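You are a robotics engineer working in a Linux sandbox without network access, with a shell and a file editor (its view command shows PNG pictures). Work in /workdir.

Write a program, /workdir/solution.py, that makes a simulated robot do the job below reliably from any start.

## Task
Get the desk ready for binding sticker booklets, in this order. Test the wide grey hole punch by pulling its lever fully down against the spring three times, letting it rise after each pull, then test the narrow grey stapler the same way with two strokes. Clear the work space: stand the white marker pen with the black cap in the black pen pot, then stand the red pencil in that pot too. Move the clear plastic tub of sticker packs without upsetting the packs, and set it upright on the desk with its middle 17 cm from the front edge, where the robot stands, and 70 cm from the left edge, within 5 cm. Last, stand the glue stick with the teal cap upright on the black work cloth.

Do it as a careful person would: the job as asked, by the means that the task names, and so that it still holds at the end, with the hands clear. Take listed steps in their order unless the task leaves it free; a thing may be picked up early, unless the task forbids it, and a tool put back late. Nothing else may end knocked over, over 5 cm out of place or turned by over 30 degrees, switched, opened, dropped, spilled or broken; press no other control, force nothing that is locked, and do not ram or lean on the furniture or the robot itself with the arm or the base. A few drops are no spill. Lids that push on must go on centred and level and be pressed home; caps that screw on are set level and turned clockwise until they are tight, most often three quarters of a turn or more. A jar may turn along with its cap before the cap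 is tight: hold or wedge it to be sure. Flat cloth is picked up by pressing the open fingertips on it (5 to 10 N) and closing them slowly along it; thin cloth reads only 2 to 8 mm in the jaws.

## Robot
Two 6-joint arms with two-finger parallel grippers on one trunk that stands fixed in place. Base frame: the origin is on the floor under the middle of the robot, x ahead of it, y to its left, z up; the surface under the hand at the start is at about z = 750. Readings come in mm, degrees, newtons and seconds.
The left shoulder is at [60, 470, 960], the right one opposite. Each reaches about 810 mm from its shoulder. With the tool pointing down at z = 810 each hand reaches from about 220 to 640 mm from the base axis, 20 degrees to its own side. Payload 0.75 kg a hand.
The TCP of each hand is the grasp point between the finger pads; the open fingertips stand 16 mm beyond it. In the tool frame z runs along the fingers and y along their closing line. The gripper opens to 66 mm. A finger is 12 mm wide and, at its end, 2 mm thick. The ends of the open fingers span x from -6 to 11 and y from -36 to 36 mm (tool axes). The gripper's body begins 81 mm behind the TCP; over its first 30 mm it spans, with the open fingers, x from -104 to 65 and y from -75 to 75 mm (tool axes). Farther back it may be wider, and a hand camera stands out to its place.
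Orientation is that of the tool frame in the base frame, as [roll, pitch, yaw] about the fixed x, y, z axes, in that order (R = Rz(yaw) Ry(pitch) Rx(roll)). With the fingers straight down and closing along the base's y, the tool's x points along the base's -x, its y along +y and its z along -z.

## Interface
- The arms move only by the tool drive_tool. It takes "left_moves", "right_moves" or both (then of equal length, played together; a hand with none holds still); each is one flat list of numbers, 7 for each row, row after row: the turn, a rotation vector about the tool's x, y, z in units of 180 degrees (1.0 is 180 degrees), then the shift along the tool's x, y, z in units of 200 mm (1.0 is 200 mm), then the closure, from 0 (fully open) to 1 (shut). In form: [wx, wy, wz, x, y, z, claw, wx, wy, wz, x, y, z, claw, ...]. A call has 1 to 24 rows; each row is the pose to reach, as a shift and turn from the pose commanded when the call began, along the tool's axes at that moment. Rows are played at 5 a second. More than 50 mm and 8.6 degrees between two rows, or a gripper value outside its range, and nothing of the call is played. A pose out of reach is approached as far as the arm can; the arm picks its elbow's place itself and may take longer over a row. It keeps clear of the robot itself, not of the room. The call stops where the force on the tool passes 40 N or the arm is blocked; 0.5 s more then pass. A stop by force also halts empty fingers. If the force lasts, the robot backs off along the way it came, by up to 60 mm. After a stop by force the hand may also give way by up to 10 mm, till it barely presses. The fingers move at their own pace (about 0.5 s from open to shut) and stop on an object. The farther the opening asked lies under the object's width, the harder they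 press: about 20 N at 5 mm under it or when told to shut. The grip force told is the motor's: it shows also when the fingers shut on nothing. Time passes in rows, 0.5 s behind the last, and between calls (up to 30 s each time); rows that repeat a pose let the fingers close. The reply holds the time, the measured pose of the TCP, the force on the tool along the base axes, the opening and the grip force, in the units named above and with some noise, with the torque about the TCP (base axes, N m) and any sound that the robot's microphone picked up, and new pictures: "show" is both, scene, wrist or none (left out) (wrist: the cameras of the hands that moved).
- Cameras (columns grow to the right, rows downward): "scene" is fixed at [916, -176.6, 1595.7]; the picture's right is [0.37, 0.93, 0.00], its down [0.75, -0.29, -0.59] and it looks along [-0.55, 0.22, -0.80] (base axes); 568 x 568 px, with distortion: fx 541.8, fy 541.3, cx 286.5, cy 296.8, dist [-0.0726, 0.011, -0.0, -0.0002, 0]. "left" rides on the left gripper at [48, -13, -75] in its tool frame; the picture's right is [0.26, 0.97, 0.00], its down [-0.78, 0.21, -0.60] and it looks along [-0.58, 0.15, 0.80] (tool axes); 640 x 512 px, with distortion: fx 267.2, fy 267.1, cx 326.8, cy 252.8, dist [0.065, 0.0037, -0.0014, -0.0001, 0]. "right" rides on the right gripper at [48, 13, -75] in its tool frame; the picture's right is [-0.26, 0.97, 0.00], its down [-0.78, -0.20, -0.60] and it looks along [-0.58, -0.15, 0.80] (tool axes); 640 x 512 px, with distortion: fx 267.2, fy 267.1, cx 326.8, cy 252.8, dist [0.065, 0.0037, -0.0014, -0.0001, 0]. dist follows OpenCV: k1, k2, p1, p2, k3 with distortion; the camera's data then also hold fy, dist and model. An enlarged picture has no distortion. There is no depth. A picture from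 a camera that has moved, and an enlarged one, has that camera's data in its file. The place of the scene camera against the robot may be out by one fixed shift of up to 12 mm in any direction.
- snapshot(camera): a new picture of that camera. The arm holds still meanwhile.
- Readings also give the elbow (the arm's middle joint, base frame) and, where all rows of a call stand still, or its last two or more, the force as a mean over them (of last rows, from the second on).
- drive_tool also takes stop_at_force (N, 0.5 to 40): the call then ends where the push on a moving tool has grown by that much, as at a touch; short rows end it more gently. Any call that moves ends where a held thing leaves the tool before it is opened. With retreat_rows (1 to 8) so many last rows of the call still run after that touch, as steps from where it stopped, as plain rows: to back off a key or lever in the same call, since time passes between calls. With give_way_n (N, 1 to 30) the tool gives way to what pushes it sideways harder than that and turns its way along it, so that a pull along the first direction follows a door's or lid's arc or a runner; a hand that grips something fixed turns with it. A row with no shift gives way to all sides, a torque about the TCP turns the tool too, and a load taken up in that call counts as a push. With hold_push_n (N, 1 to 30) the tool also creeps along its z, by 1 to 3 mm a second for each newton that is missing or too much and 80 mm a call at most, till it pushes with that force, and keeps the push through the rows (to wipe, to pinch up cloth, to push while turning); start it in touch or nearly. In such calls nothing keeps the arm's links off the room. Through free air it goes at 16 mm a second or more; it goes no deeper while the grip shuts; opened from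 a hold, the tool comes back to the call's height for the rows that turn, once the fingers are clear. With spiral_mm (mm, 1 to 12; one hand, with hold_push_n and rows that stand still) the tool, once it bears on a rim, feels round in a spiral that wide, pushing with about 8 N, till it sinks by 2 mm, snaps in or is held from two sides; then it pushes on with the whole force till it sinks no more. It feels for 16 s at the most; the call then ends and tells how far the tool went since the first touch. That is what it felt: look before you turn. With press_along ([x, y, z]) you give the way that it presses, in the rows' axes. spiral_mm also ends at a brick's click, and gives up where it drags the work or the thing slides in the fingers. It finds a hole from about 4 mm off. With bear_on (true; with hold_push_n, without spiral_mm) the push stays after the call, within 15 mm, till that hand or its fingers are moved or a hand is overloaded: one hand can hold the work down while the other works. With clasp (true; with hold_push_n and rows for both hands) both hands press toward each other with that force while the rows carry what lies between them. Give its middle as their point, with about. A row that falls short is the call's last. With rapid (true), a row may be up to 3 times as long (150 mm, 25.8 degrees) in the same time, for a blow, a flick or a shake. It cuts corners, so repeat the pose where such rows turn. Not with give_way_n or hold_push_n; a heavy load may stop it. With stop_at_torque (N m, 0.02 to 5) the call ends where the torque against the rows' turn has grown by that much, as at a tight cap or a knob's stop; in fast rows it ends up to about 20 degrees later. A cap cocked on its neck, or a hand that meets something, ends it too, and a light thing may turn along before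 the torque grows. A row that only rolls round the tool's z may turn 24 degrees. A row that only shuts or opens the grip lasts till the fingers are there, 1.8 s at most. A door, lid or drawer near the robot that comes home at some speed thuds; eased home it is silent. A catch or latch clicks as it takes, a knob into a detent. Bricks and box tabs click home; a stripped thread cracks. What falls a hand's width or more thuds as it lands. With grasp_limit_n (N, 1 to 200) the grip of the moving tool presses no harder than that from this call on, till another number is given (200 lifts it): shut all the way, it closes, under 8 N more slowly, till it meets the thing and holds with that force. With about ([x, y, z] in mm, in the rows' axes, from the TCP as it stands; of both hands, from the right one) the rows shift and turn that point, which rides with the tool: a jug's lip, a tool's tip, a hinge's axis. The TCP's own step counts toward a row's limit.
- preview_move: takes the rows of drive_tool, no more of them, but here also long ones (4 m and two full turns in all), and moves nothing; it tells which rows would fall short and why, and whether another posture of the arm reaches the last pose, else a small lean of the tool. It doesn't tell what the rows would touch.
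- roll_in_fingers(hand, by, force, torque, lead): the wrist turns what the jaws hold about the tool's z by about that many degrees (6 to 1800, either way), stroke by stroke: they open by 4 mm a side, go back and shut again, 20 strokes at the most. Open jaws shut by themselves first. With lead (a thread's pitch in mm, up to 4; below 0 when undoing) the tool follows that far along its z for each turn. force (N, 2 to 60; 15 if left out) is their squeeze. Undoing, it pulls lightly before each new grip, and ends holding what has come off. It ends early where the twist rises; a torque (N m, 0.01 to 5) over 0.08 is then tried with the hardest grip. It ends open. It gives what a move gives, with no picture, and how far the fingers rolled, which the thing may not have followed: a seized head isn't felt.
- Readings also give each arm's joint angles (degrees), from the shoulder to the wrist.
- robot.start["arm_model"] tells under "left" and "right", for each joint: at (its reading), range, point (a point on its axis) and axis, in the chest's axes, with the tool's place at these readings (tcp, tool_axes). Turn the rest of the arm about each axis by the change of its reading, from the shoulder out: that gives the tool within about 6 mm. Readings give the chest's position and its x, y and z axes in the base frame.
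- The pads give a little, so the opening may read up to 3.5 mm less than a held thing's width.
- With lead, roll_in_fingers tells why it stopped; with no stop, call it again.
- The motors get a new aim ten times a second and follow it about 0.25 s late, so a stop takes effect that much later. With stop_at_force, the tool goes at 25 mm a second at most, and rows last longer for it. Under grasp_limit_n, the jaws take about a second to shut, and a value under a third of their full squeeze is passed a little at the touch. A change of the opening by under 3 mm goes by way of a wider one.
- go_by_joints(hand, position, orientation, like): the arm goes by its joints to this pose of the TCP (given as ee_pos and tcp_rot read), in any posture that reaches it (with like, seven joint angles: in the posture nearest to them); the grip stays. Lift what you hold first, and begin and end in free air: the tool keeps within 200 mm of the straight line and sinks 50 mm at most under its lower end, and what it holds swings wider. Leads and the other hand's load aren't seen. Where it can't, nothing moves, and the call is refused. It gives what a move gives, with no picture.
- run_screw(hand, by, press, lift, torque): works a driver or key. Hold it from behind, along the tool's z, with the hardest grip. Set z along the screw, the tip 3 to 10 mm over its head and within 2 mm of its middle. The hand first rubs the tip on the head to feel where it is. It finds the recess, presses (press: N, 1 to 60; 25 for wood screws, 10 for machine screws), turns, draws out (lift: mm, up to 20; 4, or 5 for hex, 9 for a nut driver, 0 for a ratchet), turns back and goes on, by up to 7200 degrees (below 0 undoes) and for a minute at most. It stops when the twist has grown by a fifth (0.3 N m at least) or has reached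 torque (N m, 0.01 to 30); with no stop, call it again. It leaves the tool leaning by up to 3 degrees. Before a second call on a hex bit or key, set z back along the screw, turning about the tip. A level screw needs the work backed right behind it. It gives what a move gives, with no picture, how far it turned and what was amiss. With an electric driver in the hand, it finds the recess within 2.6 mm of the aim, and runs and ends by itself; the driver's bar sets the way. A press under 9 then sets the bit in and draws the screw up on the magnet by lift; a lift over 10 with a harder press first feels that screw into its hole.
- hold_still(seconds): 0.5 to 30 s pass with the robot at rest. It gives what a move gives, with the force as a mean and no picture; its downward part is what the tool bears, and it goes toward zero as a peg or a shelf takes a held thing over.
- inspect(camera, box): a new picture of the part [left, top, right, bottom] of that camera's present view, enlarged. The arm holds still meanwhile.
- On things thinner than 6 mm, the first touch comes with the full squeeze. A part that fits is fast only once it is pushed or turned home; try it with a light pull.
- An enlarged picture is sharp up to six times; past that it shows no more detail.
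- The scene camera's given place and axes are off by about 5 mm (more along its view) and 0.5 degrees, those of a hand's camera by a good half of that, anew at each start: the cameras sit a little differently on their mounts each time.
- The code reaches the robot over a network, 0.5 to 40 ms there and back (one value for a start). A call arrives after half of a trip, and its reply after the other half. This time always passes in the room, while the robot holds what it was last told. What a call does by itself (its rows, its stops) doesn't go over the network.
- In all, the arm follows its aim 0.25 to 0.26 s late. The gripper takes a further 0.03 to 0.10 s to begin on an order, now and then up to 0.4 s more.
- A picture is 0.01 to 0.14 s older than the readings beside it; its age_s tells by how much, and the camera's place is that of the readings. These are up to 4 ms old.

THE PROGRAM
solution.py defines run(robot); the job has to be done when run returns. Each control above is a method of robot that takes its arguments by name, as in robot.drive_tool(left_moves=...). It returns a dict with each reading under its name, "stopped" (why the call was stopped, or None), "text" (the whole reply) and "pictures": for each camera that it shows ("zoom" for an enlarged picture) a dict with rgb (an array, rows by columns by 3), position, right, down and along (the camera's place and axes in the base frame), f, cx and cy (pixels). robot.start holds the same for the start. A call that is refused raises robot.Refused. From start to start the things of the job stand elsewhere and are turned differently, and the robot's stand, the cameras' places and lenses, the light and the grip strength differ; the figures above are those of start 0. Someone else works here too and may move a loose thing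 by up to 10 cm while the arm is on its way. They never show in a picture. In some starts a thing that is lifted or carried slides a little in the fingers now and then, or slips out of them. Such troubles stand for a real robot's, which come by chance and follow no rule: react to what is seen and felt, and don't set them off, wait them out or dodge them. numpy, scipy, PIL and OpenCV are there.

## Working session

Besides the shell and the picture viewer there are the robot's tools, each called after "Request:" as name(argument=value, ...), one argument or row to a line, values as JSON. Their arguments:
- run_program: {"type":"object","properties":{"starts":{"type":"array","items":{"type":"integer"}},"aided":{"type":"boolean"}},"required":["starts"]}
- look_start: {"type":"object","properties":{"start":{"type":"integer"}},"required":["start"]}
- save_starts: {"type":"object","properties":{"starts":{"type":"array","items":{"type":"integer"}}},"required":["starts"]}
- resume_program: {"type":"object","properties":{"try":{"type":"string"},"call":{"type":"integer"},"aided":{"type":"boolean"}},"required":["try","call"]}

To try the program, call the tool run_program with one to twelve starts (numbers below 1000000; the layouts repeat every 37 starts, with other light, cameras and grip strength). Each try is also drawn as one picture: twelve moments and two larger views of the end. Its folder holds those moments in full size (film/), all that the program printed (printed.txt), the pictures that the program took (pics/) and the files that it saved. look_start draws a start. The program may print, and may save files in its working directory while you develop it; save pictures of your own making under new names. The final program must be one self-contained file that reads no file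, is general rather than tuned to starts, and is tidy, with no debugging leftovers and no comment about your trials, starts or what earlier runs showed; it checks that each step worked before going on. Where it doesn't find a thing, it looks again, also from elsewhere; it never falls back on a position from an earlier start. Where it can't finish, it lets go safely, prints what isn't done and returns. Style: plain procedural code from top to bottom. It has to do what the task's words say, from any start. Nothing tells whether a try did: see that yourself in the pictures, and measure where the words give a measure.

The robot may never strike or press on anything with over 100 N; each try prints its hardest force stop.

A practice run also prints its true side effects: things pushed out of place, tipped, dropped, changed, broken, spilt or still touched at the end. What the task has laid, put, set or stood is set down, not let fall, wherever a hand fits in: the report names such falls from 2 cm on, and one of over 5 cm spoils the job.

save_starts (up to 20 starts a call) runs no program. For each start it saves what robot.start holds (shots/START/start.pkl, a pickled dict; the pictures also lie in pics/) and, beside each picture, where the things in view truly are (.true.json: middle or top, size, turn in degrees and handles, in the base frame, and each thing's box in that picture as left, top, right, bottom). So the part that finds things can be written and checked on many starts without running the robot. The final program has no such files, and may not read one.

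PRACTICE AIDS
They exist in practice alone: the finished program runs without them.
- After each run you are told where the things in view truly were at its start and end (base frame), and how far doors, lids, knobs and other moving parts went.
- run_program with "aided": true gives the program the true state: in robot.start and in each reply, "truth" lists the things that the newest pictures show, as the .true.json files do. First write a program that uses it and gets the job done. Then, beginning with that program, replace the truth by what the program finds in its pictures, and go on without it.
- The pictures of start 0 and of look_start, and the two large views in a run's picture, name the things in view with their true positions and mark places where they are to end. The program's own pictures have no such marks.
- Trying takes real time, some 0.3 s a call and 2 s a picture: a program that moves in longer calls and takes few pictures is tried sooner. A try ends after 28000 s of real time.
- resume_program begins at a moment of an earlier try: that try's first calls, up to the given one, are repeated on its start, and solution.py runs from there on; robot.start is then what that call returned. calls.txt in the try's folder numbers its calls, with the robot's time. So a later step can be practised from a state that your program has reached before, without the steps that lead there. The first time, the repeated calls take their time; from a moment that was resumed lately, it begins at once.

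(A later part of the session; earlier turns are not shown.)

```bash
cd /workdir; ls; ls dev dev/parts runs; wc -l dev/parts/* solution.py; cat dev/build.py
```

```text
dev
pics
runs
shots
solution.py
start0
viz
dev:
an1.py
an2.py
an3.py
an4.py
ba_004_start0.pkl
ba_004_start4.pkl
build.py
cal_1.npy
cal_11.npy
cal_18.npy
cal_2.npy
cal_28.npy
cal_31.npy
cal_32.npy
cal_33.npy
cal_5.npy
cal_6.npy
calls.py
carve.pkl
carve.py
col.py
common.py
ds.py
ed.py
explore_lib.py
fast.py
geo.py
logger.py
mkfast.py
mkres.py
o.sh
o1
o2
ov.py
par.sh
parts
pics.py
pots.pkl
reg0.py
reg_004_start0.pkl
reg_004_start4.pkl
res.py
rp.py
sol.py
t1.py
t10.py
t11.py
t12.py
t13.py
t14.py
t15.py
t16.py
t17.py
t18.py
t19.py
t2.py
t20.py
t21.py
t22.py
t23.py
t24.py
t25.py
t26.py
t27.py
t3.py
t4.py
t5.py
t6.py
t7.py
t8.py
t9.py
x1.py
x2.py
x3.py
x4.py
x5.py
x6.py
x7.py
x8.py
x9.py

dev/parts:
10_geometry.py
20_clearance.py
30_motion.py
40_pictures.py
50_finding.py
55_survey.py
60_levers.py
65_holding.py
70_rods.py
80_tub.py
85_glue.py
90_run.py

runs:
003_start0
004_start0
004_start4
005_start0
006_start1
006_start11
006_start18
006_start2
006_start28
006_start31
006_start32
006_start33
006_start5
006_start6
007_start33
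007_start6
008_start2
008_start31
009_start1
009_start6
010_start1
010_start2
010_start31
010_start6
011_start0
011_start14
011_start22
011_start26
011_start31
011_start5
011_start6
011_start9
012_start26
013_start0
014_start0
014_start25
014_start26
014_start32
014_start34
014_start4
015_start34
016_start34
017_start10
017_start12
017_start13
017_start25
017_start26
017_start3
017_start7
017_start8
   140 dev/parts/10_geometry.py
    69 dev/parts/20_clearance.py
   200 dev/parts/30_motion.py
   210 dev/parts/40_pictures.py
   208 dev/parts/50_finding.py
   136 dev/parts/55_survey.py
    63 dev/parts/60_levers.py
   103 dev/parts/65_holding.py
   387 dev/parts/70_rods.py
   198 dev/parts/80_tub.py
   112 dev/parts/85_glue.py
    36 dev/parts/90_run.py
  1897 solution.py
  3759 total
import sys,glob
out=''.join(open(f).read() for f in sorted(glob.glob('/workdir/dev/parts/*.py')))
open('/workdir/dev/sol.py','w').write(out)
for f in sys.argv[1:]: out+=open('/workdir/dev/'+f).read()
open('/workdir/solution.py','w').write(out)
```

```bash
cd /workdir/dev/parts; cat 10_geometry.py 20_clearance.py 30_motion.py
```

```text
"""Get the desk ready for binding sticker booklets.

The arms' readings and the cameras' places are first calibrated against each other by the grain of the desk.
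Every thing is then found by fitting a small colour model to the pictures, just before it is handled, and every
step is checked before the next one begins. Lengths are in mm, angles in degrees, poses are 4 x 4 matrices.
"""
from functools import partial
from itertools import product

import cv2
import numpy as np
from scipy.ndimage import grey_erosion, uniform_filter1d
from scipy.optimize import least_squares
from scipy.spatial.transform import Rotation

DESK = 750.0
UP = np.array([0.0, 0.0, 1.0])
SIDE = {"left": -1, "right": 1}
OTHER = {"left": "right", "right": "left"}
UPPER_ARM = np.array([60.0, 0.0, 300.0])
FOREARM = 300.0
HAND_LENGTH = 199.6
FULL_OPENING = 66.0
JOINT_LOW = np.array([-120, -95, 8, -168, 10, -169])
JOINT_HIGH = np.array([120, 65, 168, 168, 120, 169])
STRETCHED = 58.0


# ------------------------------------------------------------------------------------------------ geometry

def turn_y(angle):
    c, s = np.cos(np.radians(angle)), np.sin(np.radians(angle))
    return np.array([[c, 0, s], [0, 1, 0], [-s, 0, c]])


def turn_z(angle):
    c, s = np.cos(np.radians(angle)), np.sin(np.radians(angle))
    return np.array([[c, -s, 0], [s, c, 0], [0, 0, 1]])


def frame(position=(0, 0, 0), axes=np.eye(3)):
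    pose = np.eye(4)
    pose[:3, :3], pose[:3, 3] = axes, position
    return pose


def twist(six):
    """The pose given by a rotation vector and a shift."""
    return frame(six[3:], cv2.Rodrigues(np.radians(six[:3]))[0])


def shifted(pose, shift):
    return frame(shift) @ pose


def place(pose, points):
    return np.asarray(points, float) @ pose[:3, :3].T + pose[:3, 3]


def unit(vector):
    return vector / np.maximum(np.linalg.norm(vector, axis=-1, keepdims=True), 1e-9)


def heading(vector):
    return np.degrees(np.arctan2(vector[1], vector[0]))


def angle_between(a, b):
    return np.degrees(np.arccos(np.clip(unit(a) @ unit(b), -1, 1)))


def difference(a, b):
    """The rotation vector and the shift that lead from pose a to pose b, along the axes of a."""
    step = np.linalg.inv(a) @ b
    return Rotation.from_matrix(step[:3, :3]).as_rotvec(degrees=True), step[:3, 3]


def between(a, b, shift_step, turn_step):
    """Evenly spaced poses on the straight way from a (left out) to b."""
    turn, shift = difference(a, b)
    count = int(max(np.linalg.norm(shift) / shift_step, np.linalg.norm(turn) / turn_step)) + 1
    return [a @ twist(np.r_[turn, shift] * k / count) for k in range(1, count + 1)]


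def pointing(azimuth, lean, roll):
    """Tool axes with the fingers leaning from straight down toward the azimuth."""
    return turn_z(azimuth) @ turn_y(180 - lean) @ turn_z(roll)


def shoulder(hand):
    return np.array([60.0, -470.0 * SIDE[hand], 960.0])


def elbow(hand, joints):
    return shoulder(hand) + turn_z(SIDE[hand] * joints[0]) @ turn_y(joints[1]) @ UPPER_ARM


def tool_at(hand, joints):
    side = SIDE[hand]
    forearm = turn_z(side * joints[0]) @ turn_y(joints[1] + joints[2])
    axes = forearm @ turn_z(side * joints[3]) @ turn_y(joints[4]) @ turn_z(side * joints[5])
    return frame(elbow(hand, joints) + FOREARM * forearm[:, 2] + HAND_LENGTH * axes[:, 2], axes)


def solve_joints(hand, pose):
    """The elbow-up joint angles for a tool pose; a pose out of reach gives a stretched arm."""
    side, upper = SIDE[hand], np.linalg.norm(UPPER_ARM)
    wrist = pose[:3, 3] - HAND_LENGTH * pose[:3, 2] - shoulder(hand)
    reach = np.clip(np.linalg.norm(wrist), 20, upper + FOREARM - 1e-6)
    bend = np.degrees(np.arccos((reach ** 2 - upper ** 2 - FOREARM ** 2) / (2 * upper * FOREARM)))
    rise = np.degrees(np.arccos((reach ** 2 + upper ** 2 - FOREARM ** 2) / (2 * upper * reach)))
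    pitch = heading([wrist[2], np.hypot(wrist[0], wrist[1])]) - rise
    crank = heading(UPPER_ARM[[2, 0]])
    rest = (turn_z(heading(wrist)) @ turn_y(pitch + bend)).T @ pose[:3, :3]
    return np.array([side * heading(wrist), pitch - crank, bend + crank, side * heading(rest[:2, 2]),
                     np.degrees(np.arccos(np.clip(rest[2, 2], -1, 1))), side * heading([-rest[2, 0], rest[2, 1]])])


def reach_joints(hand, pose):
    """The joint angles for a pose that lies well within the arm's range, or None."""
    joints = solve_joints(hand, pose)
    usable = (joints > JOINT_LOW).all() and (joints < JOINT_HIGH).all() and joints[2] > 28
    return joints if usable else None


def straight_way(hand, poses, step=20.0):
    """The joint angles along straight lines through the poses, or None where the arm cannot follow them."""
    way = [solve_joints(hand, poses[0])]
    for a, b in zip(poses, poses[1:]):
        for pose in between(a, b, step, step / 4):
            joints = reach_joints(hand, pose)
            if joints is None or np.abs(joints - way[-1]).max() > 30:
                return None
            way.append(joints)
    return way


def joint_way(a, b):
    count = int(np.abs((b - a) / [3, 3, 3, 6, 6, 7]).max()) + 1
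    return [a + (b - a) * k / count for k in range(count + 1)]


# ----------------------------------------------------------------------------------------------- clearance

# Spheres (x, y, z, radius) in the tool's frame. A finger's y counts outward from its pad.
FINGER_BALLS = np.array([[2.5 + side * spread, radius, 16 - depth, radius] for side in (-1, 1)
                         for depth, radius, spread in ((2.5, 2.5, 6), (8, 3.5, 5), (15, 5, 5), (24, 7, 5.5),
                                                       (35, 9.5, 6), (49, 12.5, 7), (68, 15, 8))])
HAND_BALLS = np.array([[x, y, -96, 20] for x in (-12, 12) for y in (-56, -28, 0, 28, 56)]
                      + [[50, 13, -86, 15], [50, -13, -86, 15], [28, 0, -108, 18], [-45, 0, -110, 24],
                         [-86, 10, -114, 27], [-86, -10, -114, 27], [0, 0, -130, 36], [0, 0, -165, 32],
                         [0, 0, -200, 34]], float)
# Upright blocks: x, y, yaw, half length, half width, rounding added all round, height of the top.
ROBOT_BLOCKS = np.array([(0, 0, 0, 165, 592, 0, 835), (60, 470, 0, 0, 0, 85, 985), (60, -470, 0, 0, 0, 85, 985)])
UNSURVEYED = (620, 100, 0, 210, 500, 0, DESK + 180)


def carry_balls(pose, balls):
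    return np.c_[place(pose, balls[:, :3]), balls[:, 3]]


def finger_balls(opening):
    one = FINGER_BALLS + [0, opening / 2, 0, 0]
    return np.r_[one, one * [1, -1, 1, 1]]


def rod_balls(a, b, radius):
    count = int(np.linalg.norm(np.subtract(b, a)) / radius / 1.5) + 2
    return np.c_[np.linspace(a, b, count), np.full(count, radius)]


def arm_balls(hand, joints, opening):
    """Spheres round the fingers, the hand and the forearm."""
    pose = tool_at(hand, joints)
    forearm = rod_balls(pose[:3, 3] - HAND_LENGTH * pose[:3, 2], elbow(hand, joints), 36)
    return np.r_[carry_balls(pose, np.r_[finger_balls(opening), HAND_BALLS]), forearm]


def block_gaps(balls, blocks):
    """How far each sphere stays from the nearest block."""
    x, y, yaw, length, width, rounding, top = np.array(blocks, float).T[:, :, None]
    dx, dy, c, s = balls[:, 0] - x, balls[:, 1] - y, np.cos(np.radians(yaw)), np.sin(np.radians(yaw))
    aside = np.hypot(np.maximum(np.abs(c * dx + s * dy) - length, 0), np.maximum(np.abs(c * dy - s * dx) - width, 0))
    aside, above = aside - rounding, balls[:, 2] - top
    outside = np.hypot(np.maximum(aside, 0), np.maximum(above, 0)) + np.minimum(np.maximum(aside, above), 0)
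    return outside.min(0) - balls[:, 3]


def ball_gap(a, b):
    return (np.linalg.norm(a[:, None, :3] - b[None, :, :3], axis=-1) - a[:, None, 3] - b[None, :, 3]).min()


def blocks_but(job, *names):
    """The robot's stand and the things on the desk as last seen, without the named ones."""
    things = [thing["block"] for name, thing in job["things"].items() if name not in names]
    return [*(ROBOT_BLOCKS + job["berth"] * np.array([0, 0, 0, 0, 0, 1, 1])), *job["keep_out"], *things]


def way_gaps(job, hand, way, load=None):
    """The clearance of the arm and its load from the desk, the things and the other arm along a way."""
    other = arm_balls(OTHER[hand], true_joints(job, OTHER[hand]), FULL_OPENING) + [0, 0, 0, 20]
    blocks, gaps = blocks_but(job), []
    for joints in way:
        balls = arm_balls(hand, joints, opening_of(job, hand))
        if load is not None:
            balls = np.r_[balls, carry_balls(tool_at(hand, joints), load)]
        gaps.append(min(block_gaps(balls, blocks).min(), (balls[:, 2] - balls[:, 3]).min() - DESK,
                        ball_gap(balls, other)))
    return np.array(gaps)


# -------------------------------------------------------------------------------------------------- motion

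STICTION = np.array([0.1, 0.75, 0.3, 0.12, 0.2, 0.22])
SOFTNESS = np.array([0.2, 0.2, 0.2, 0.65, 0.65, 0.65])  # degrees that each joint yields to one newton metre
TOUCH = 13.0  # newtons: more than friction alone shows while the tool goes down


def new_job(robot):
    job = {"robot": robot, "reading": robot.start, "things": {}, "scene_error": np.zeros(6), "wood": {},
           "last_view": {}, "grip": None, "keep_out": [UNSURVEYED], "berth": 8.0, "tub_front": np.array([-1.0, 0, 0]),
           "strokes": {}, "potted": {}, "contents": {}}
    for hand in SIDE:
        job[hand] = {"aim": read_pose(job, hand), "closure": 0.0, "direction": np.zeros(6),
                     "lag": {1: -STICTION, -1: STICTION}, "weight": 0.0,
                     "offsets": np.zeros(6), "mount_error": np.zeros(6), "base_error": np.zeros(3)}
    return job


def read_pose(job, hand):
    axes = Rotation.from_euler("xyz", job["reading"][hand + "_tcp_rot"], degrees=True).as_matrix()
    return frame(job["reading"][hand + "_ee_pos"], axes)


def read_joints(job, hand):
    return solve_joints(hand, read_pose(job, hand))


def as_true(job, hand, joints):
    """The joint angles of a faultless arm that would stand where this arm does when it reads these."""
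    return solve_joints(hand, shifted(tool_at(hand, joints + job[hand]["offsets"]), job[hand]["base_error"]))


def as_read(job, hand, joints):
    return solve_joints(hand, shifted(tool_at(hand, joints), -job[hand]["base_error"])) - job[hand]["offsets"]


def true_joints(job, hand):
    return as_true(job, hand, read_joints(job, hand))


def true_pose(job, hand):
    return tool_at(hand, true_joints(job, hand))


def opening_of(job, hand):
    return job["reading"][hand + "_gripper_width"]


def play(job, hand, aims, **options):
    """Command these tool poses, in rows and calls of the allowed size. Gives why it was stopped, or None."""
    arm = job[hand]
    poses = [pose for a, b in zip([arm["aim"]] + aims, aims) for pose in between(a, b, 48, 8.3)]
    calls = -(-len(poses) // 24)
    for part in np.array_split(np.array(poses), calls):
        rows = []
        for pose in part:
            turn, shift = difference(arm["aim"], pose)
            rows += [*(turn / 180), *(shift / 200), arm["closure"]]
        job["reading"] = job["robot"].drive_tool(**{hand + "_moves": [float(v) for v in rows]}, **options)
        arm["aim"] = part[-1]
        if job["reading"]["stopped"]:
            arm["aim"], arm["direction"] = read_pose(job, hand), np.zeros(6)
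            arm["lag"] = {1: -STICTION, -1: STICTION}
            return job["reading"]["stopped"]
        if "out of reach" in job["reading"]["text"]:
            lag = np.where(arm["direction"] > 0, arm["lag"][1], arm["lag"][-1])
            arm["aim"] = tool_at(hand, read_joints(job, hand) - lag)
            job["berth"] = job["berth"] + 5 * ("robot's body" in job["reading"]["text"])
            return "out of reach"
    return None


def yielding(hand, joints):
    """How far the joints give way to one newton that pushes the tool up."""
    rises = [tool_at(hand, joints + step)[2, 3] - tool_at(hand, joints)[2, 3] for step in np.eye(6)]
    return SOFTNESS * np.degrees(rises) / 1000


def follow(job, hand, way, learn=True, push=0.0, **options):
    """Drive along true joint angles, aiming each joint ahead by the lag that friction gives it in its direction.

    The aim also leads by what it takes to bear the weight in the hand, and to end up pressing down with the push.
    """
    arm = job[hand]
    before = read_joints(job, hand)
    way = np.array([as_read(job, hand, joints) for joints in way])
    way = np.r_[way[:-1], [0.3 * way[-2] + 0.7 * way[-1]], way[-1:]]
    leads = [(arm["weight"] - push * k / (len(way) - 1)) * yielding(hand, joints) for k, joints in enumerate(way)]
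    lag, aims = before - solve_joints(hand, arm["aim"]) + leads[0], []
    for k in range(1, len(way)):
        step = way[k] - way[k - 1]
        arm["direction"] = np.where(np.abs(step) > 0.012, np.sign(step), arm["direction"])
        lag = np.where(np.abs(step) > 0.012, np.where(step > 0, arm["lag"][1], arm["lag"][-1]), lag)
        if k == 1:
            aims.append(way[0] - lag + leads[0])
        aims.append(way[k] - lag + leads[k])
    stopped = play(job, hand, [tool_at(hand, joints) for joints in aims + aims[-1:]], **options)
    if learn and not stopped:
        now = read_joints(job, hand)
        stuck = (np.abs(now - before) < 0.03) & (np.abs(way[-1] - now) > 0.08)
        seen = np.clip(now - aims[-1] + leads[-1] - 0.12 * stuck * arm["direction"], -3.5, 3.5)
        lags = {sign: np.where(arm["direction"] == sign, seen, arm["lag"][sign]) for sign in (1, -1)}
        width = np.clip(lags[-1] - lags[1], 0.5 * STICTION, 2.8 * STICTION + 0.2)
        arm["lag"] = {1: np.where(arm["direction"] < 0, lags[-1] - width, lags[1]),
                      -1: np.where(arm["direction"] < 0, lags[-1], lags[1] + width)}
    return stopped


def settle(job, hand, goal, within):
    """Correct the tool until it truly lies this near the goal. It gives up where something holds the tool back."""
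    lag, last_miss = job[hand]["lag"], np.inf
    for _ in range(6):
        turn, miss = (np.linalg.norm(part) for part in difference(true_pose(job, hand), goal))
        if miss < within and turn < within / 2:
            return
        held_back = miss > max(7, 0.8 * last_miss) or bearing(job, hand) > TOUCH
        if held_back or follow(job, hand, [true_joints(job, hand), solve_joints(hand, goal)]):
            job[hand]["lag"] = lag
            return
        last_miss = miss


def move(job, hand, goal, within=None, step=20.0, **options):
    """Move the tool along a straight line."""
    way = straight_way(hand, [true_pose(job, hand), goal], step)
    if way is None:
        way = joint_way(true_joints(job, hand), solve_joints(hand, goal))
    stopped = follow(job, hand, way, **options)
    if within and not stopped:
        settle(job, hand, goal, within)
    return stopped


def above(hand, pose, height):
    """The joint angles for the pose raised by this much, drawn in toward the shoulder as far as need be."""
    inward = unit((shoulder(hand) - pose[:3, 3]) * [1, 1, 0])
    for back in range(0, int(height) + 1, 20):
        joints = reach_joints(hand, shifted(pose, height * UP + back * inward))
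        if joints is not None:
            return joints
    return solve_joints(hand, pose)


def travel(job, hand, goal, load=None, within=None):
    """Go to a pose through free air, as low as keeps the arm and its load clear of everything."""
    start, end, best = true_joints(job, hand), solve_joints(hand, goal), None
    heights = (0, 40, 90, 150, 220, 300)
    for first, last in sorted(((a, b) for a in heights for b in heights), key=sum):
        corners = [start, above(hand, tool_at(hand, start), first), above(hand, goal, last), end]
        way = [start] + [q for a, b in zip(corners, corners[1:]) if np.abs(a - b).max() > 1e-3
                         for q in joint_way(a, b)[1:]] + [end]
        gaps = way_gaps(job, hand, way, load)
        along = np.r_[0, np.cumsum(np.abs(np.diff(way, axis=0)).max(1))]
        wanted = np.minimum(30, np.minimum(gaps[0] - 3 + along / 2, gaps[-1] - 3 + (along[-1] - along) / 2))
        shortfall = (wanted - gaps).max()
        if best is None or shortfall < best[0]:
            best = shortfall, way[:-1] if len(way) > 2 else way
        if shortfall <= 0:
            break
    if best[0] > 22:
        raise RuntimeError(f"the {hand} arm has no clear way")
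    if follow(job, hand, best[1]):
        raise RuntimeError(f"the {hand} arm was stopped on its way")
    if within:
        settle(job, hand, goal, within)


def bearing(job, hand):
    """The upward force on the tool, with the joints' friction in it."""
    return job["reading"][hand + "_ft_force"][2]


def ease_off(job, hand):
    """Where the tool presses down harder than a touch, raise its aim by as much."""
    if bearing(job, hand) > TOUCH:
        aim = solve_joints(hand, job[hand]["aim"])
        play(job, hand, [tool_at(hand, aim + (bearing(job, hand) - TOUCH + 3) * yielding(hand, aim))] * 2)


def touch_down(job, hand, goal):
    """Lower the tool in short steps until it is at the goal or bears on something."""
    for pose in between(true_pose(job, hand), goal, 7, 5):
        if bearing(job, hand) > TOUCH or move(job, hand, pose, step=3.0, learn=False):
            break
    ease_off(job, hand)


def set_fingers(job, hand, opening):
    """Open or shut the fingers; a stop halts them, so they are then told again."""
    job[hand]["closure"] = float(np.clip(1 - opening / FULL_OPENING, 0, 1))
    if play(job, hand, [job[hand]["aim"]] * 3):
        play(job, hand, [job[hand]["aim"]] * 3)


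def open_fingers(job, hand):
    """Open the fingers fully, which also takes them out of their camera's view."""
    if opening_of(job, hand) < FULL_OPENING - 5:
        set_fingers(job, hand, FULL_OPENING)
```

```bash
cd /workdir/dev/parts; cat 40_pictures.py 50_finding.py
```

```text
# ------------------------------------------------------------------------------------------------ pictures

WOOD_TINT = np.array([0.29, 0.36])


def eye_pose(job, view):
    """The calibrated pose of the camera that took a picture."""
    if view["camera"] == "scene":
        return view["told_eye"] @ twist(job["scene_error"])
    hand, arm = view["camera"], job[view["camera"]]
    mount = np.linalg.inv(tool_at(hand, view["joints"][hand])) @ view["told_eye"]
    tool = shifted(tool_at(hand, view["joints"][hand] + arm["offsets"]), arm["base_error"])
    return tool @ mount @ twist(arm["mount_error"])


def make_view(job, camera, picture):
    view = {"camera": camera, "rgb": np.asarray(picture["rgb"]),
            "lens": np.array([[picture["f"], 0, picture["cx"]], [0, picture.get("fy", picture["f"]), picture["cy"]],
                              [0, 0, 1]]),
            "dist": np.array(picture.get("dist", np.zeros(5)), float),
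            "told_eye": frame(picture["position"], Rotation.from_matrix(
                np.transpose([picture["right"], picture["down"], picture["along"]])).as_matrix()),
            "joints": {hand: read_joints(job, hand) for hand in SIDE},
            "openings": {hand: opening_of(job, hand) for hand in SIDE}}
    view["eye"] = eye_pose(job, view)
    view["colours"] = colour_maps(job, view)
    view["open"] = unblocked(job, view)
    return view


def look(job, camera):
    view = make_view(job, camera, job["robot"].snapshot(camera=camera)["pictures"][camera])
    job["last_view"][camera] = view
    return view


def zoom(job, camera, point, radius):
    """An enlarged picture of the surroundings of a point; None if the camera does not see it."""
    last = job["last_view"][camera]
    height, width = last["rgb"].shape[:2]
    (u, v), depth = project(last, point), (point - last["eye"][:3, 3]) @ last["eye"][:3, 2]
    if depth < 50 or not (0 < u < width and 0 < v < height):
        return None
    half = int(np.clip(last["lens"][0, 0] * radius / depth, height / 12, height / 2 - 2))
    u, v = int(np.clip(u, half, width - half)), int(np.clip(v, half, height - half))
    reply = job["robot"].inspect(camera=camera, box=[u - half, v - half, u + half, v + half])
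    return make_view(job, camera, reply["pictures"]["zoom"])


def project(view, points):
    """The pixels of points in the base frame; points behind the camera fall far outside the picture."""
    x, y, z = np.moveaxis((np.asarray(points, float) - view["eye"][:3, 3]) @ view["eye"][:3, :3], -1, 0)
    k1, k2, p1, p2, _ = view["dist"]
    ahead = z > 0.35 * np.hypot(x, y)
    x, y = x / np.where(ahead, z, 1e9), y / np.where(ahead, z, 1e9)
    r2 = x * x + y * y
    scale = 1 + k1 * r2 + k2 * r2 * r2
    u = view["lens"][0, 0] * (x * scale + 2 * p1 * x * y + p2 * (r2 + 2 * x * x)) + view["lens"][0, 2]
    v = view["lens"][1, 1] * (y * scale + p1 * (r2 + 2 * y * y) + 2 * p2 * x * y) + view["lens"][1, 2]
    return np.where(ahead[..., None], np.stack([u, v], -1), -9999)


def sample(image, pixels):
    grid = np.float32(pixels if pixels.ndim == 3 else pixels[None])
    values = cv2.remap(image, grid[..., 0], grid[..., 1], cv2.INTER_LINEAR)
    return values if pixels.ndim == 3 else values[0]


def level_grid(xs, ys, z):
    return np.stack(np.broadcast_arrays(xs[:, None], ys[None, :], z), -1).astype(float)


def ramp(values, low, high):
    return np.clip((values - low) / (high - low), 0, 1)


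def colour_maps(job, view):
    """How much each pixel is of each colour, judged against the desk's wood in the same picture."""
    logs = np.log(cv2.GaussianBlur(np.float32(view["rgb"]), (0, 0), 0.6) + 6)
    a, b, level = logs[..., 0] - logs[..., 1], logs[..., 1] - logs[..., 2], logs.mean(-1)
    wood = job["wood"].get(view["camera"], np.r_[WOOD_TINT, 4.6])
    for spread in (0.17, 0.1):
        like = (np.abs(a - wood[0]) < spread) & (np.abs(b - wood[1]) < spread)
        if like.mean() > 0.05:
            wood = np.array([np.median(a[like]), np.median(b[like]), np.median(level[like])])
    job["wood"][view["camera"]] = wood
    a, b, level = a - wood[0], b - wood[1], level - wood[2]
    greyness = -(a * WOOD_TINT[0] + b * WOOD_TINT[1]) / (WOOD_TINT @ WOOD_TINT)
    redness = (a * WOOD_TINT[1] - b * WOOD_TINT[0]) / np.linalg.norm(WOOD_TINT)
    grey = ramp(greyness, 0.45, 0.8) * ramp(greyness, 1.7, 1.35) * ramp(np.abs(redness), 0.25, 0.15)
    maps = {"wood": ramp(greyness, 0.7, 0.35) * ramp(greyness, -0.8, -0.5) * ramp(np.abs(redness), 0.2, 0.1),
            "light": grey * ramp(level, -0.15, 0.25), "white": grey * ramp(level, 0.2, 0.65),
            "dark": np.maximum(grey * ramp(level, 0.0, -0.4), ramp(level, -0.9, -1.3)),
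            "red": ramp(redness, 0.12, 0.35) * ramp(greyness, 0.9, 0.6), "level": level,
            "bright": ramp(level, -0.1, 1.0) * ramp(greyness, 0.3, 0.7),
            "teal": ramp(a, -0.55, -0.85) * ramp(np.abs(b + 0.36), 0.3, 0.18), "blue": ramp(b, -0.6, -0.85),
            "green": ramp(a, -0.4, -0.55) * ramp(b, -0.2, 0), "yellow": ramp(b, 0.3, 0.6) * ramp(a, -0.4, -0.25)}
    return {name: np.float32(image) for name, image in {**maps, "logs": logs}.items()}


def unblocked(job, view):
    """1 where a picture shows neither the arms nor the camera's own fingers."""
    mask = np.ones(view["rgb"].shape[:2], np.float32)
    for hand in SIDE:
        joints, opening = as_true(job, hand, view["joints"][hand]), view["openings"][hand]
        if hand == view["camera"]:
            wedge = np.array([[x * half, opening / 2 + y, z] for x in (-1, 1) for z, half, reach in
                              ((19, 9, 6), (-20, 14, 26), (-38, 18, 60), (-72, 24, 70)) for y in (-3, reach)])
            for sign in (-1, 1):
                rays = place(np.linalg.inv(view["eye"]) @ tool_at(hand, joints), wedge * [1, sign, 1])
                pixels = rays[:, :2] / np.maximum(rays[:, 2:], 2) * view["lens"][0, 0] + view["lens"][:2, 2]
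                cv2.fillConvexPoly(mask, cv2.convexHull(np.int32(np.clip(pixels, -2e4, 2e4))), 0)
        else:
            balls = np.r_[arm_balls(hand, joints, opening), rod_balls(shoulder(hand), elbow(hand, joints), 36)]
            depths = (balls[:, :3] - view["eye"][:3, 3]) @ view["eye"][:3, 2]
            for pixel, radius, depth in zip(project(view, balls[:, :3]), balls[:, 3], depths):
                if pixel[0] > -9000:
                    cv2.circle(mask, np.int32(pixel), int(view["lens"][0, 0] * (1.2 * radius + 2) / depth), 0, -1)
    return mask


def gather(views, colour, points):
    """The mean colour value of points over the views that show them, and how many views do."""
    total, count = 0, 0
    for view in views:
        pixels = project(view, points)
        shown = sample(view["open"], pixels)
        total, count = total + shown * sample(view["colours"][colour], pixels), count + shown
    return total / np.maximum(count, 1), count


# --------------------------------------------------------------------------------------------- calibration

GRAIN_STEP = 1.5
GRAIN_XS, GRAIN_YS = np.arange(80, 900, GRAIN_STEP), np.arange(-850, 950, GRAIN_STEP)


def grain(view):
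    """The desk's grain seen from above, and where the picture shows it."""
    pixels = project(view, level_grid(GRAIN_XS, GRAIN_YS, DESK))
    wood = cv2.erode(np.float32(sample(view["colours"]["wood"] * view["open"], pixels) > 0.7), np.ones((3, 3)))
    level = sample(view["colours"]["level"], pixels)
    mean = cv2.GaussianBlur(level * wood, (0, 0), 4) / (cv2.GaussianBlur(wood, (0, 0), 4) + 1e-3)
    return cv2.GaussianBlur(np.clip(level - mean, -0.15, 0.15) * wood, (0, 0), 0.7), wood


def sight_lines(view, points):
    return unit(place(np.linalg.inv(view["eye"]), points))


def match_grain(scene, view, reach):
    """Pairs of sight lines, of the scene camera and of a hand's camera, to the same spots of the grain."""
    (known, known_wood), (seen, seen_wood), half = grain(scene), grain(view), 14
    margin, size = half + reach, (2 * half + 1, 2 * half + 1)
    usable = (cv2.blur(seen_wood, size) > 0.85) & (cv2.blur(known_wood, size) > 0.5)
    spots = np.argwhere(usable[margin:-margin - 1:9, margin:-margin - 1:9]) * 9 + margin
    pairs = []
    for i, j in np.random.default_rng(0).permutation(spots)[:150]:
        fit = cv2.matchTemplate(known[i - margin:i + margin + 1, j - margin:j + margin + 1],
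                                seen[i - half:i + half + 1, j - half:j + half + 1], cv2.TM_CCOEFF_NORMED)
        _, peak, _, (c, r) = cv2.minMaxLoc(fit)
        if peak > 0.65 and 0 < r < 2 * reach and 0 < c < 2 * reach:
            low, high = np.array([fit[r - 1, c], fit[r, c - 1]]), np.array([fit[r + 1, c], fit[r, c + 1]])
            shift = np.array([r, c]) - reach + 0.5 * (low - high) / (low - 2 * peak + high - 1e-9)
            spot = np.array([GRAIN_XS[i], GRAIN_YS[j], DESK])
            pairs.append([spot + np.r_[shift * GRAIN_STEP, 0], spot])
    pairs = np.reshape(pairs, (-1, 2, 3))
    return sight_lines(scene, pairs[:, 0]), sight_lines(view, pairs[:, 1])


def set_errors(job, errors):
    job["scene_error"] = errors[:6]
    for hand, own in zip(SIDE, np.split(errors[6:], 2)):
        job[hand]["offsets"], job[hand]["mount_error"], job[hand]["base_error"] = np.split(own, [6, 12])


def mismatch(job, scene, view, pairs):
    """By how many thousandths of a radian the hand camera's sight lines miss the spots."""
    eye = eye_pose(job, scene)
    rays = pairs[0] @ eye[:3, :3].T
    spots = eye[:3, 3] + rays * (DESK - eye[2, 3]) / rays[:, 2:]
    return 1000 * (unit(place(np.linalg.inv(eye_pose(job, view)), spots)) - pairs[1])


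def calibrate(job, scene, views):
    """Fit the joints' offsets and the cameras' errors so that all pictures agree on the desk's grain."""
    spread = np.r_[0.5, 0.5, 0.5, 11, 11, 11,
                   np.tile([1, 0.5, 0.6, 3.5, 2, 2.5, 0.3, 0.3, 0.3, 2.5, 2.5, 3.5, 4, 4, 3], 2)]

    def residuals(errors, matches, scale):
        set_errors(job, errors * spread)
        misses = [mismatch(job, scene, view, pairs) / scale for view, pairs in matches]
        return np.concatenate([(miss / (1 + (miss ** 2).sum(1, keepdims=True)) ** 0.42).ravel() * 0.5
                               for miss in misses] + [errors])

    errors = np.zeros(len(spread))
    for reach, scales in ((45, (60, 15, 5)), (12, (8, 2.5)), (4, (2,))):
        matches = [(view, match_grain(scene, view, reach)) for view in views]
        for scale in scales:
            errors = least_squares(residuals, errors, args=(matches, scale), max_nfev=25, ftol=1e-4).x
        set_errors(job, errors * spread)
        for view in [scene] + views:
            view["eye"] = eye_pose(job, view)
    for view in [scene] + views:
        view["open"] = unblocked(job, view)
    agreed = [view["camera"] for view, pairs in matches
              if (np.linalg.norm(mismatch(job, scene, view, pairs), axis=1) < 5).sum() >= 15]
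    return all(agreed.count(hand) >= 3 for hand in SIDE)


# ------------------------------------------------------------------------------------------ finding things

WORK_SPACE = (470, 0), (300, 660)


def sleeve(start, end, radius, count=6, around=8):
    """Points on a cylinder round the x axis."""
    angles = np.arange(count * around) * 2 * np.pi * (1 + 1 / (count * around)) / around
    return np.c_[np.linspace(start, end, len(angles)), radius * np.cos(angles), radius * np.sin(angles)]


def flanks(start, end, radius):
    xs = np.arange(start, end, 4.0)
    return np.c_[xs, np.full(len(xs), radius)]


def outline(length, width, rounding, z, count=48):
    """Points round a level rectangle with these half sides, widened all round by the rounding."""
    angles = np.radians(np.arange(0, 360, 5) + 2.5)
    ways = np.c_[np.cos(angles), np.sin(angles)]
    corners = np.sign(ways) * [length, width] + rounding * ways
    corners = np.r_[corners, corners[:1]]
    along = np.r_[0, np.cumsum(np.linalg.norm(np.diff(corners, axis=0), axis=1))]
    spots = np.linspace(0, along[-1], count, endpoint=False)
    return np.c_[np.interp(spots, along, corners[:, 0]), np.interp(spots, along, corners[:, 1]), np.full(count, z)]


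def sloped(points, rise):
    return points + points[:, :1] * rise * UP


def resting(height, yaws):
    return [frame((0, 0, DESK + height), turn_z(yaw)) for yaw in yaws]


# A look is a list of (colour, weight, points in the thing's own frame). Rods lie along their x axis, and the
# levers rise toward +x. A footprint is the half length, half width, rounding and height of the thing as an obstacle.
KINDS = {
    "hole punch": {
        "look": [("light", 0.8, sloped(outline(39, 47, 4, 52, 40), 0.38)),
                 ("light", 0.2, sloped(outline(15, 22, 6, 56, 12), 0.38)),
                 ("light", -0.8, sloped(outline(47, 55, 5, 52, 40), 0.38)),
                 ("wood", -0.3, outline(42, 47, 6, 6, 32)), ("wood", 0.3, outline(48, 53, 10, 3, 32))],
        "rests": resting(0, range(0, 360, 10)), "footprint": (46, 51, 7, 76), "least": 0.6,
        "handle": (37, 0, 72), "stroke": 18.5},
    "stapler": {
        "look": [("light", 1.0, sleeve(-70, 56, 9, 5) @ turn_y(-6).T + [0, 0, 47]),
                 ("light", -0.6, sleeve(-70, 56, 24, 5) @ turn_y(-6).T + [0, 0, 47]),
                 ("light", -0.2, np.r_[sleeve(-92, -80, 8, 1), sleeve(66, 78, 8, 1)] @ turn_y(-6).T + [0, 0, 47]),
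                 ("wood", -0.3, outline(66, 10, 6, 5, 32)), ("wood", 0.3, outline(70, 14, 12, 3, 32))],
        "rests": resting(0, range(0, 360, 6)), "footprint": (66, 10, 10, 60), "least": 0.55,
        "handle": (40, 0, 58), "stroke": 14.5},
    "marker": {
        "look": [("white", 0.7, sleeve(-15, 58, 5)), ("white", -0.5, sleeve(-15, 58, 14)),
                 ("white", -0.3, np.r_[sleeve(-32, -19, 4, 2), sleeve(62, 75, 4, 2)]),
                 ("dark", 0.45, np.r_[sleeve(-65, -20, 6, 4), sleeve(62, 66, 6, 1)]),
                 ("dark", -0.3, np.r_[sleeve(-65, -20, 14, 4), sleeve(-76, -70, 5, 1), sleeve(70, 76, 5, 1)])],
        "rests": resting(9, range(0, 360, 6)), "footprint": (60, 0, 10, 19), "least": 0.45,
        "length": 135.0, "radius": 9.0, "insets": {1: 8, -1: 10}, "tip_height": 1.0, "best_lean": 55, "good_grip": 60, "pot_lean": 0.0,
        "flanks": np.r_[flanks(-63, -20, 8.8), flanks(-15, 64, 8.3)],
        "held_look": [("dark", 0.6, np.r_[sleeve(-65, -20, 6, 4), sleeve(62, 66, 6, 1)]),
                      ("dark", -0.3, np.r_[sleeve(-65, -20, 14, 4), sleeve(-80, -72, 5, 1), sleeve(72, 80, 5, 1)]),
                      ("dark", -0.2, np.r_[sleeve(-13, -5, 5, 2), sleeve(48, 56, 5, 2)]),
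                      ("wood", -0.4, sleeve(-15, 58, 5)), ("light", 0.2, sleeve(-15, 58, 5))]},
    "pencil": {
        "look": [("red", 1.0, sleeve(-67, 62, 2)), ("red", -0.6, sleeve(-67, 62, 7)),
                 ("red", -0.3, np.r_[sleeve(-84, -71, 1.5, 2), sleeve(65, 75, 1.5, 2)]),
                 ("wood", -0.15, sleeve(65, 85, 2, 2)), ("wood", 0.15, sleeve(-92, -72, 2, 2))],
        "rests": resting(4, range(0, 360, 3)), "footprint": (82, 0, 5, 9), "least": 0.52,
        "length": 172.0, "radius": 4.0, "insets": {1: 16, -1: 27}, "tip_height": -1.0, "best_lean": 42, "good_grip": 33, "pot_lean": 3.5,
        "flanks": flanks(-67, 62, 3.7)},
    "glue stick": {
        "look": [("teal", 0.7, sleeve(10, 44, 8)), ("teal", -0.4, sleeve(10, 44, 19)),
                 ("teal", -0.2, np.r_[sleeve(-20, -4, 4, 2), sleeve(56, 70, 4, 2)]),
                 ("light", 0.3, sleeve(-46, 0, 8)), ("light", -0.15, sleeve(-46, 0, 19))],
        "rests": [frame((0, 0, DESK + 48.5), turn_y(-90))] + resting(12.5, range(0, 360, 10)),
        "footprint": (37, 0, 13, 26), "least": 0.35,
        "length": 97.0, "radius": 12.5, "insets": {1: 22}, "tip_height": 2.0, "best_lean": 45, "good_grip": 30},
    "pen pot": {
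        "look": [("dark", 0.5, np.r_[outline(0, 0, 36, 4, 24), outline(0, 0, 22, 4, 12)]),
                 ("dark", -0.5, outline(0, 0, 46, 3)), ("wood", -0.3, outline(0, 0, 38, 4)),
                 ("wood", 0.3, outline(0, 0, 46, 3)), ("wood", -0.8, outline(0, 0, 40, 96)),
                 ("wood", 0.8, outline(0, 0, 46, 96))],
        "rests": resting(0, [0]), "footprint": (0, 0, 45, 176), "least": 0.48},
    "tub": {
        "look": [("bright", 1.5, outline(89, 53.5, 19, 65, 80)), ("bright", -0.75, outline(89, 53.5, 25, 65, 80)),
                 ("bright", -0.75, outline(89, 53.5, 13, 65, 80)),
                 ("wood", -0.3, outline(80, 45, 15, 62)), ("wood", 0.3, outline(89, 53.5, 30, 62))],
        "rests": resting(0, range(0, 180, 3)), "footprint": (89, 53.5, 21, 72), "least": 0.35},
    "desk corner": {
        "look": [("wood", 1.0, np.array([[x, -y, 0] for a in range(15, 135, 10) for x, y in ((a, 8), (8, a))])),
                 ("wood", -1.0, np.array([[x, -y, 0] for a in range(-5, 135, 10) for x, y in ((a, -8), (-8, a))]))],
        "rests": resting(0, [0]), "least": 0.72},
}


def likeness(views, look_of, poses):
    """How well the pictures show this look at each of the poses."""
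    total = 0
    for colour, weight, points in look_of:
        placed = np.einsum("nij,kj->nki", poses[:, :3, :3], points) + poses[:, None, :3, 3]
        values, counts = gather(views, colour, placed)
        total = total + weight * values.mean(1) / np.maximum(np.minimum(counts, 1).mean(1), 0.6)
    return total


def sharpness(views, flanks, poses):
    """How clearly the colour changes across the outline of a rod, given as rows of x and radius, at each pose."""
    axis, total, count = poses[:, None, :3, 0], 0, 0
    middles = poses[:, None, :3, 3] + flanks[:, :1] * axis
    for view in views:
        across = unit(np.cross(axis, middles - view["eye"][:3, 3]))
        for side in (across, -across):
            inner, outer = (project(view, middles + (flanks[:, 1:] + step) * side) for step in (-0.9, 0.9))
            change = sample(view["colours"]["logs"], inner) - sample(view["colours"]["logs"], outer)
            shown = sample(view["open"], outer)
            total = total + (shown * np.tanh(np.linalg.norm(change, axis=-1) / 0.6)).sum(1)
            count = count + shown.sum(1)
    return total / np.maximum(count, len(flanks))


def refine(worth, pose, spread, rounds=7):
    """Move a pose to where it is worth most. The spread is a turn and a shift along the base's axes."""
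    chance, mean, spread = np.random.default_rng(0), np.zeros(6), np.array(spread, float)

    def varied(steps):
        poses = np.tile(pose, (len(steps), 1, 1))
        poses[:, :3, :3] = Rotation.from_rotvec(steps[:, :3], degrees=True).as_matrix() @ pose[:3, :3]
        poses[:, :3, 3] += steps[:, 3:]
        return poses

    for _ in range(rounds):
        steps = mean + spread * chance.standard_normal((60 * np.count_nonzero(spread), 6))
        best = steps[np.argsort(-worth(varied(steps)))[:len(steps) // 9]]
        mean, spread = best.mean(0), 0.75 * best.std(0) + 0.25 * spread
    return varied(mean[None])[0], worth(varied(mean[None]))[0]


def settle_on_desk(views, kind, pose):
    turning = 3.0 if len(kind["rests"]) > 1 and not stands(pose) else 0.0
    return refine(partial(likeness, views, kind["look"]), pose, (0, 0, turning, 4, 4, 0))


def search(views, kind, middle, half):
    """A few rough resting poses, within a rectangle of the desk, at which the pictures may show a thing."""
    step, border = 3.0, 48
    xs, ys = (np.arange(m - h - border * step, m + h + border * step, step) for m, h in zip(middle, half))
    inner, layers, best, rests = (slice(border, -border),) * 2, {}, -9.0, 0
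    for k, rest in enumerate(kind["rests"]):
        total = np.zeros((len(xs) - 2 * border, len(ys) - 2 * border), np.float32)
        for colour, weight, points in kind["look"]:
            for i, j, level in np.round(place(rest, points) / [step, step, 2 * step]).astype(int):
                if (colour, level) not in layers:
                    layers[colour, level] = gather(views, colour, level_grid(xs, ys, level * 2 * step))[0]
                total += weight / len(points) * layers[colour, level][border + i:i - border or None,
                                                                      border + j:j - border or None]
        best, rests = np.maximum(best, total), np.where(total > best, k, rests)
    found = []
    for _ in range(3):
        i, j = np.unravel_index(best.argmax(), best.shape)
        found.append(shifted(kind["rests"][rests[i, j]], [xs[i + border], ys[j + border], 0]))
        best[max(i - 6, 0):i + 7, max(j - 6, 0):j + 7] = -9
    return found


def best_fit(views, kind, middle, half, rough_views=None, before=None):
    """The resting pose at which the pictures show a thing, or None. A pose near the one before is preferred."""
    def worth(pose, fit):
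        if before is None:
            return fit
        turn, shift = difference(before, pose)
        return fit - 0.08 * (np.linalg.norm(shift) > 12) - 0.12 * (np.linalg.norm(turn) > 100 and "length" in kind)

    guesses = search(rough_views or views, kind, middle, half) + ([] if before is None else [before])
    fits = [settle_on_desk(views, kind, pose) for pose in guesses]
    pose, fit = max(fits, key=lambda found: worth(*found))
    TRACE("fit", [n for n in KINDS if KINDS[n] is kind], pose[:3, 3], round(heading(pose[:2, 0])), [round(float(f), 2) for _, f in fits])
    return pose if fit > kind["least"] else None


def stands(pose):
    return pose[2, 0] > 0.7


def note(job, name, pose):
    """Remember where a thing rests. The tub's y axis is kept toward the wall that faced the robot at first."""
    kind = KINDS[name]
    if name == "tub":
        pose = pose if pose[:3, 1] @ job["tub_front"] > 0 else pose @ frame(axes=turn_z(180))
        job["tub_front"] = pose[:3, 1]
    *shape, height = (0, 0, kind["radius"], kind["length"]) if stands(pose) else kind["footprint"]
    job["things"][name] = {"pose": pose, "block": (*pose[:2, 3], heading(pose[:2, 0]), *shape, DESK + height)}


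def spot(job, name, views, rough_views=None, anywhere=False):
    """Search the pictures for a thing, round its last place or all over the work space, and note where it is."""
    before = None if anywhere else where(job, name)
    area = WORK_SPACE if anywhere else (before[:2, 3], (125, 125))
    pose = best_fit(views, KINDS[name], *area, rough_views, before)
    if pose is not None:
        note(job, name, pose)
    return pose is not None


def where(job, name):
    return job["things"][name]["pose"]
```

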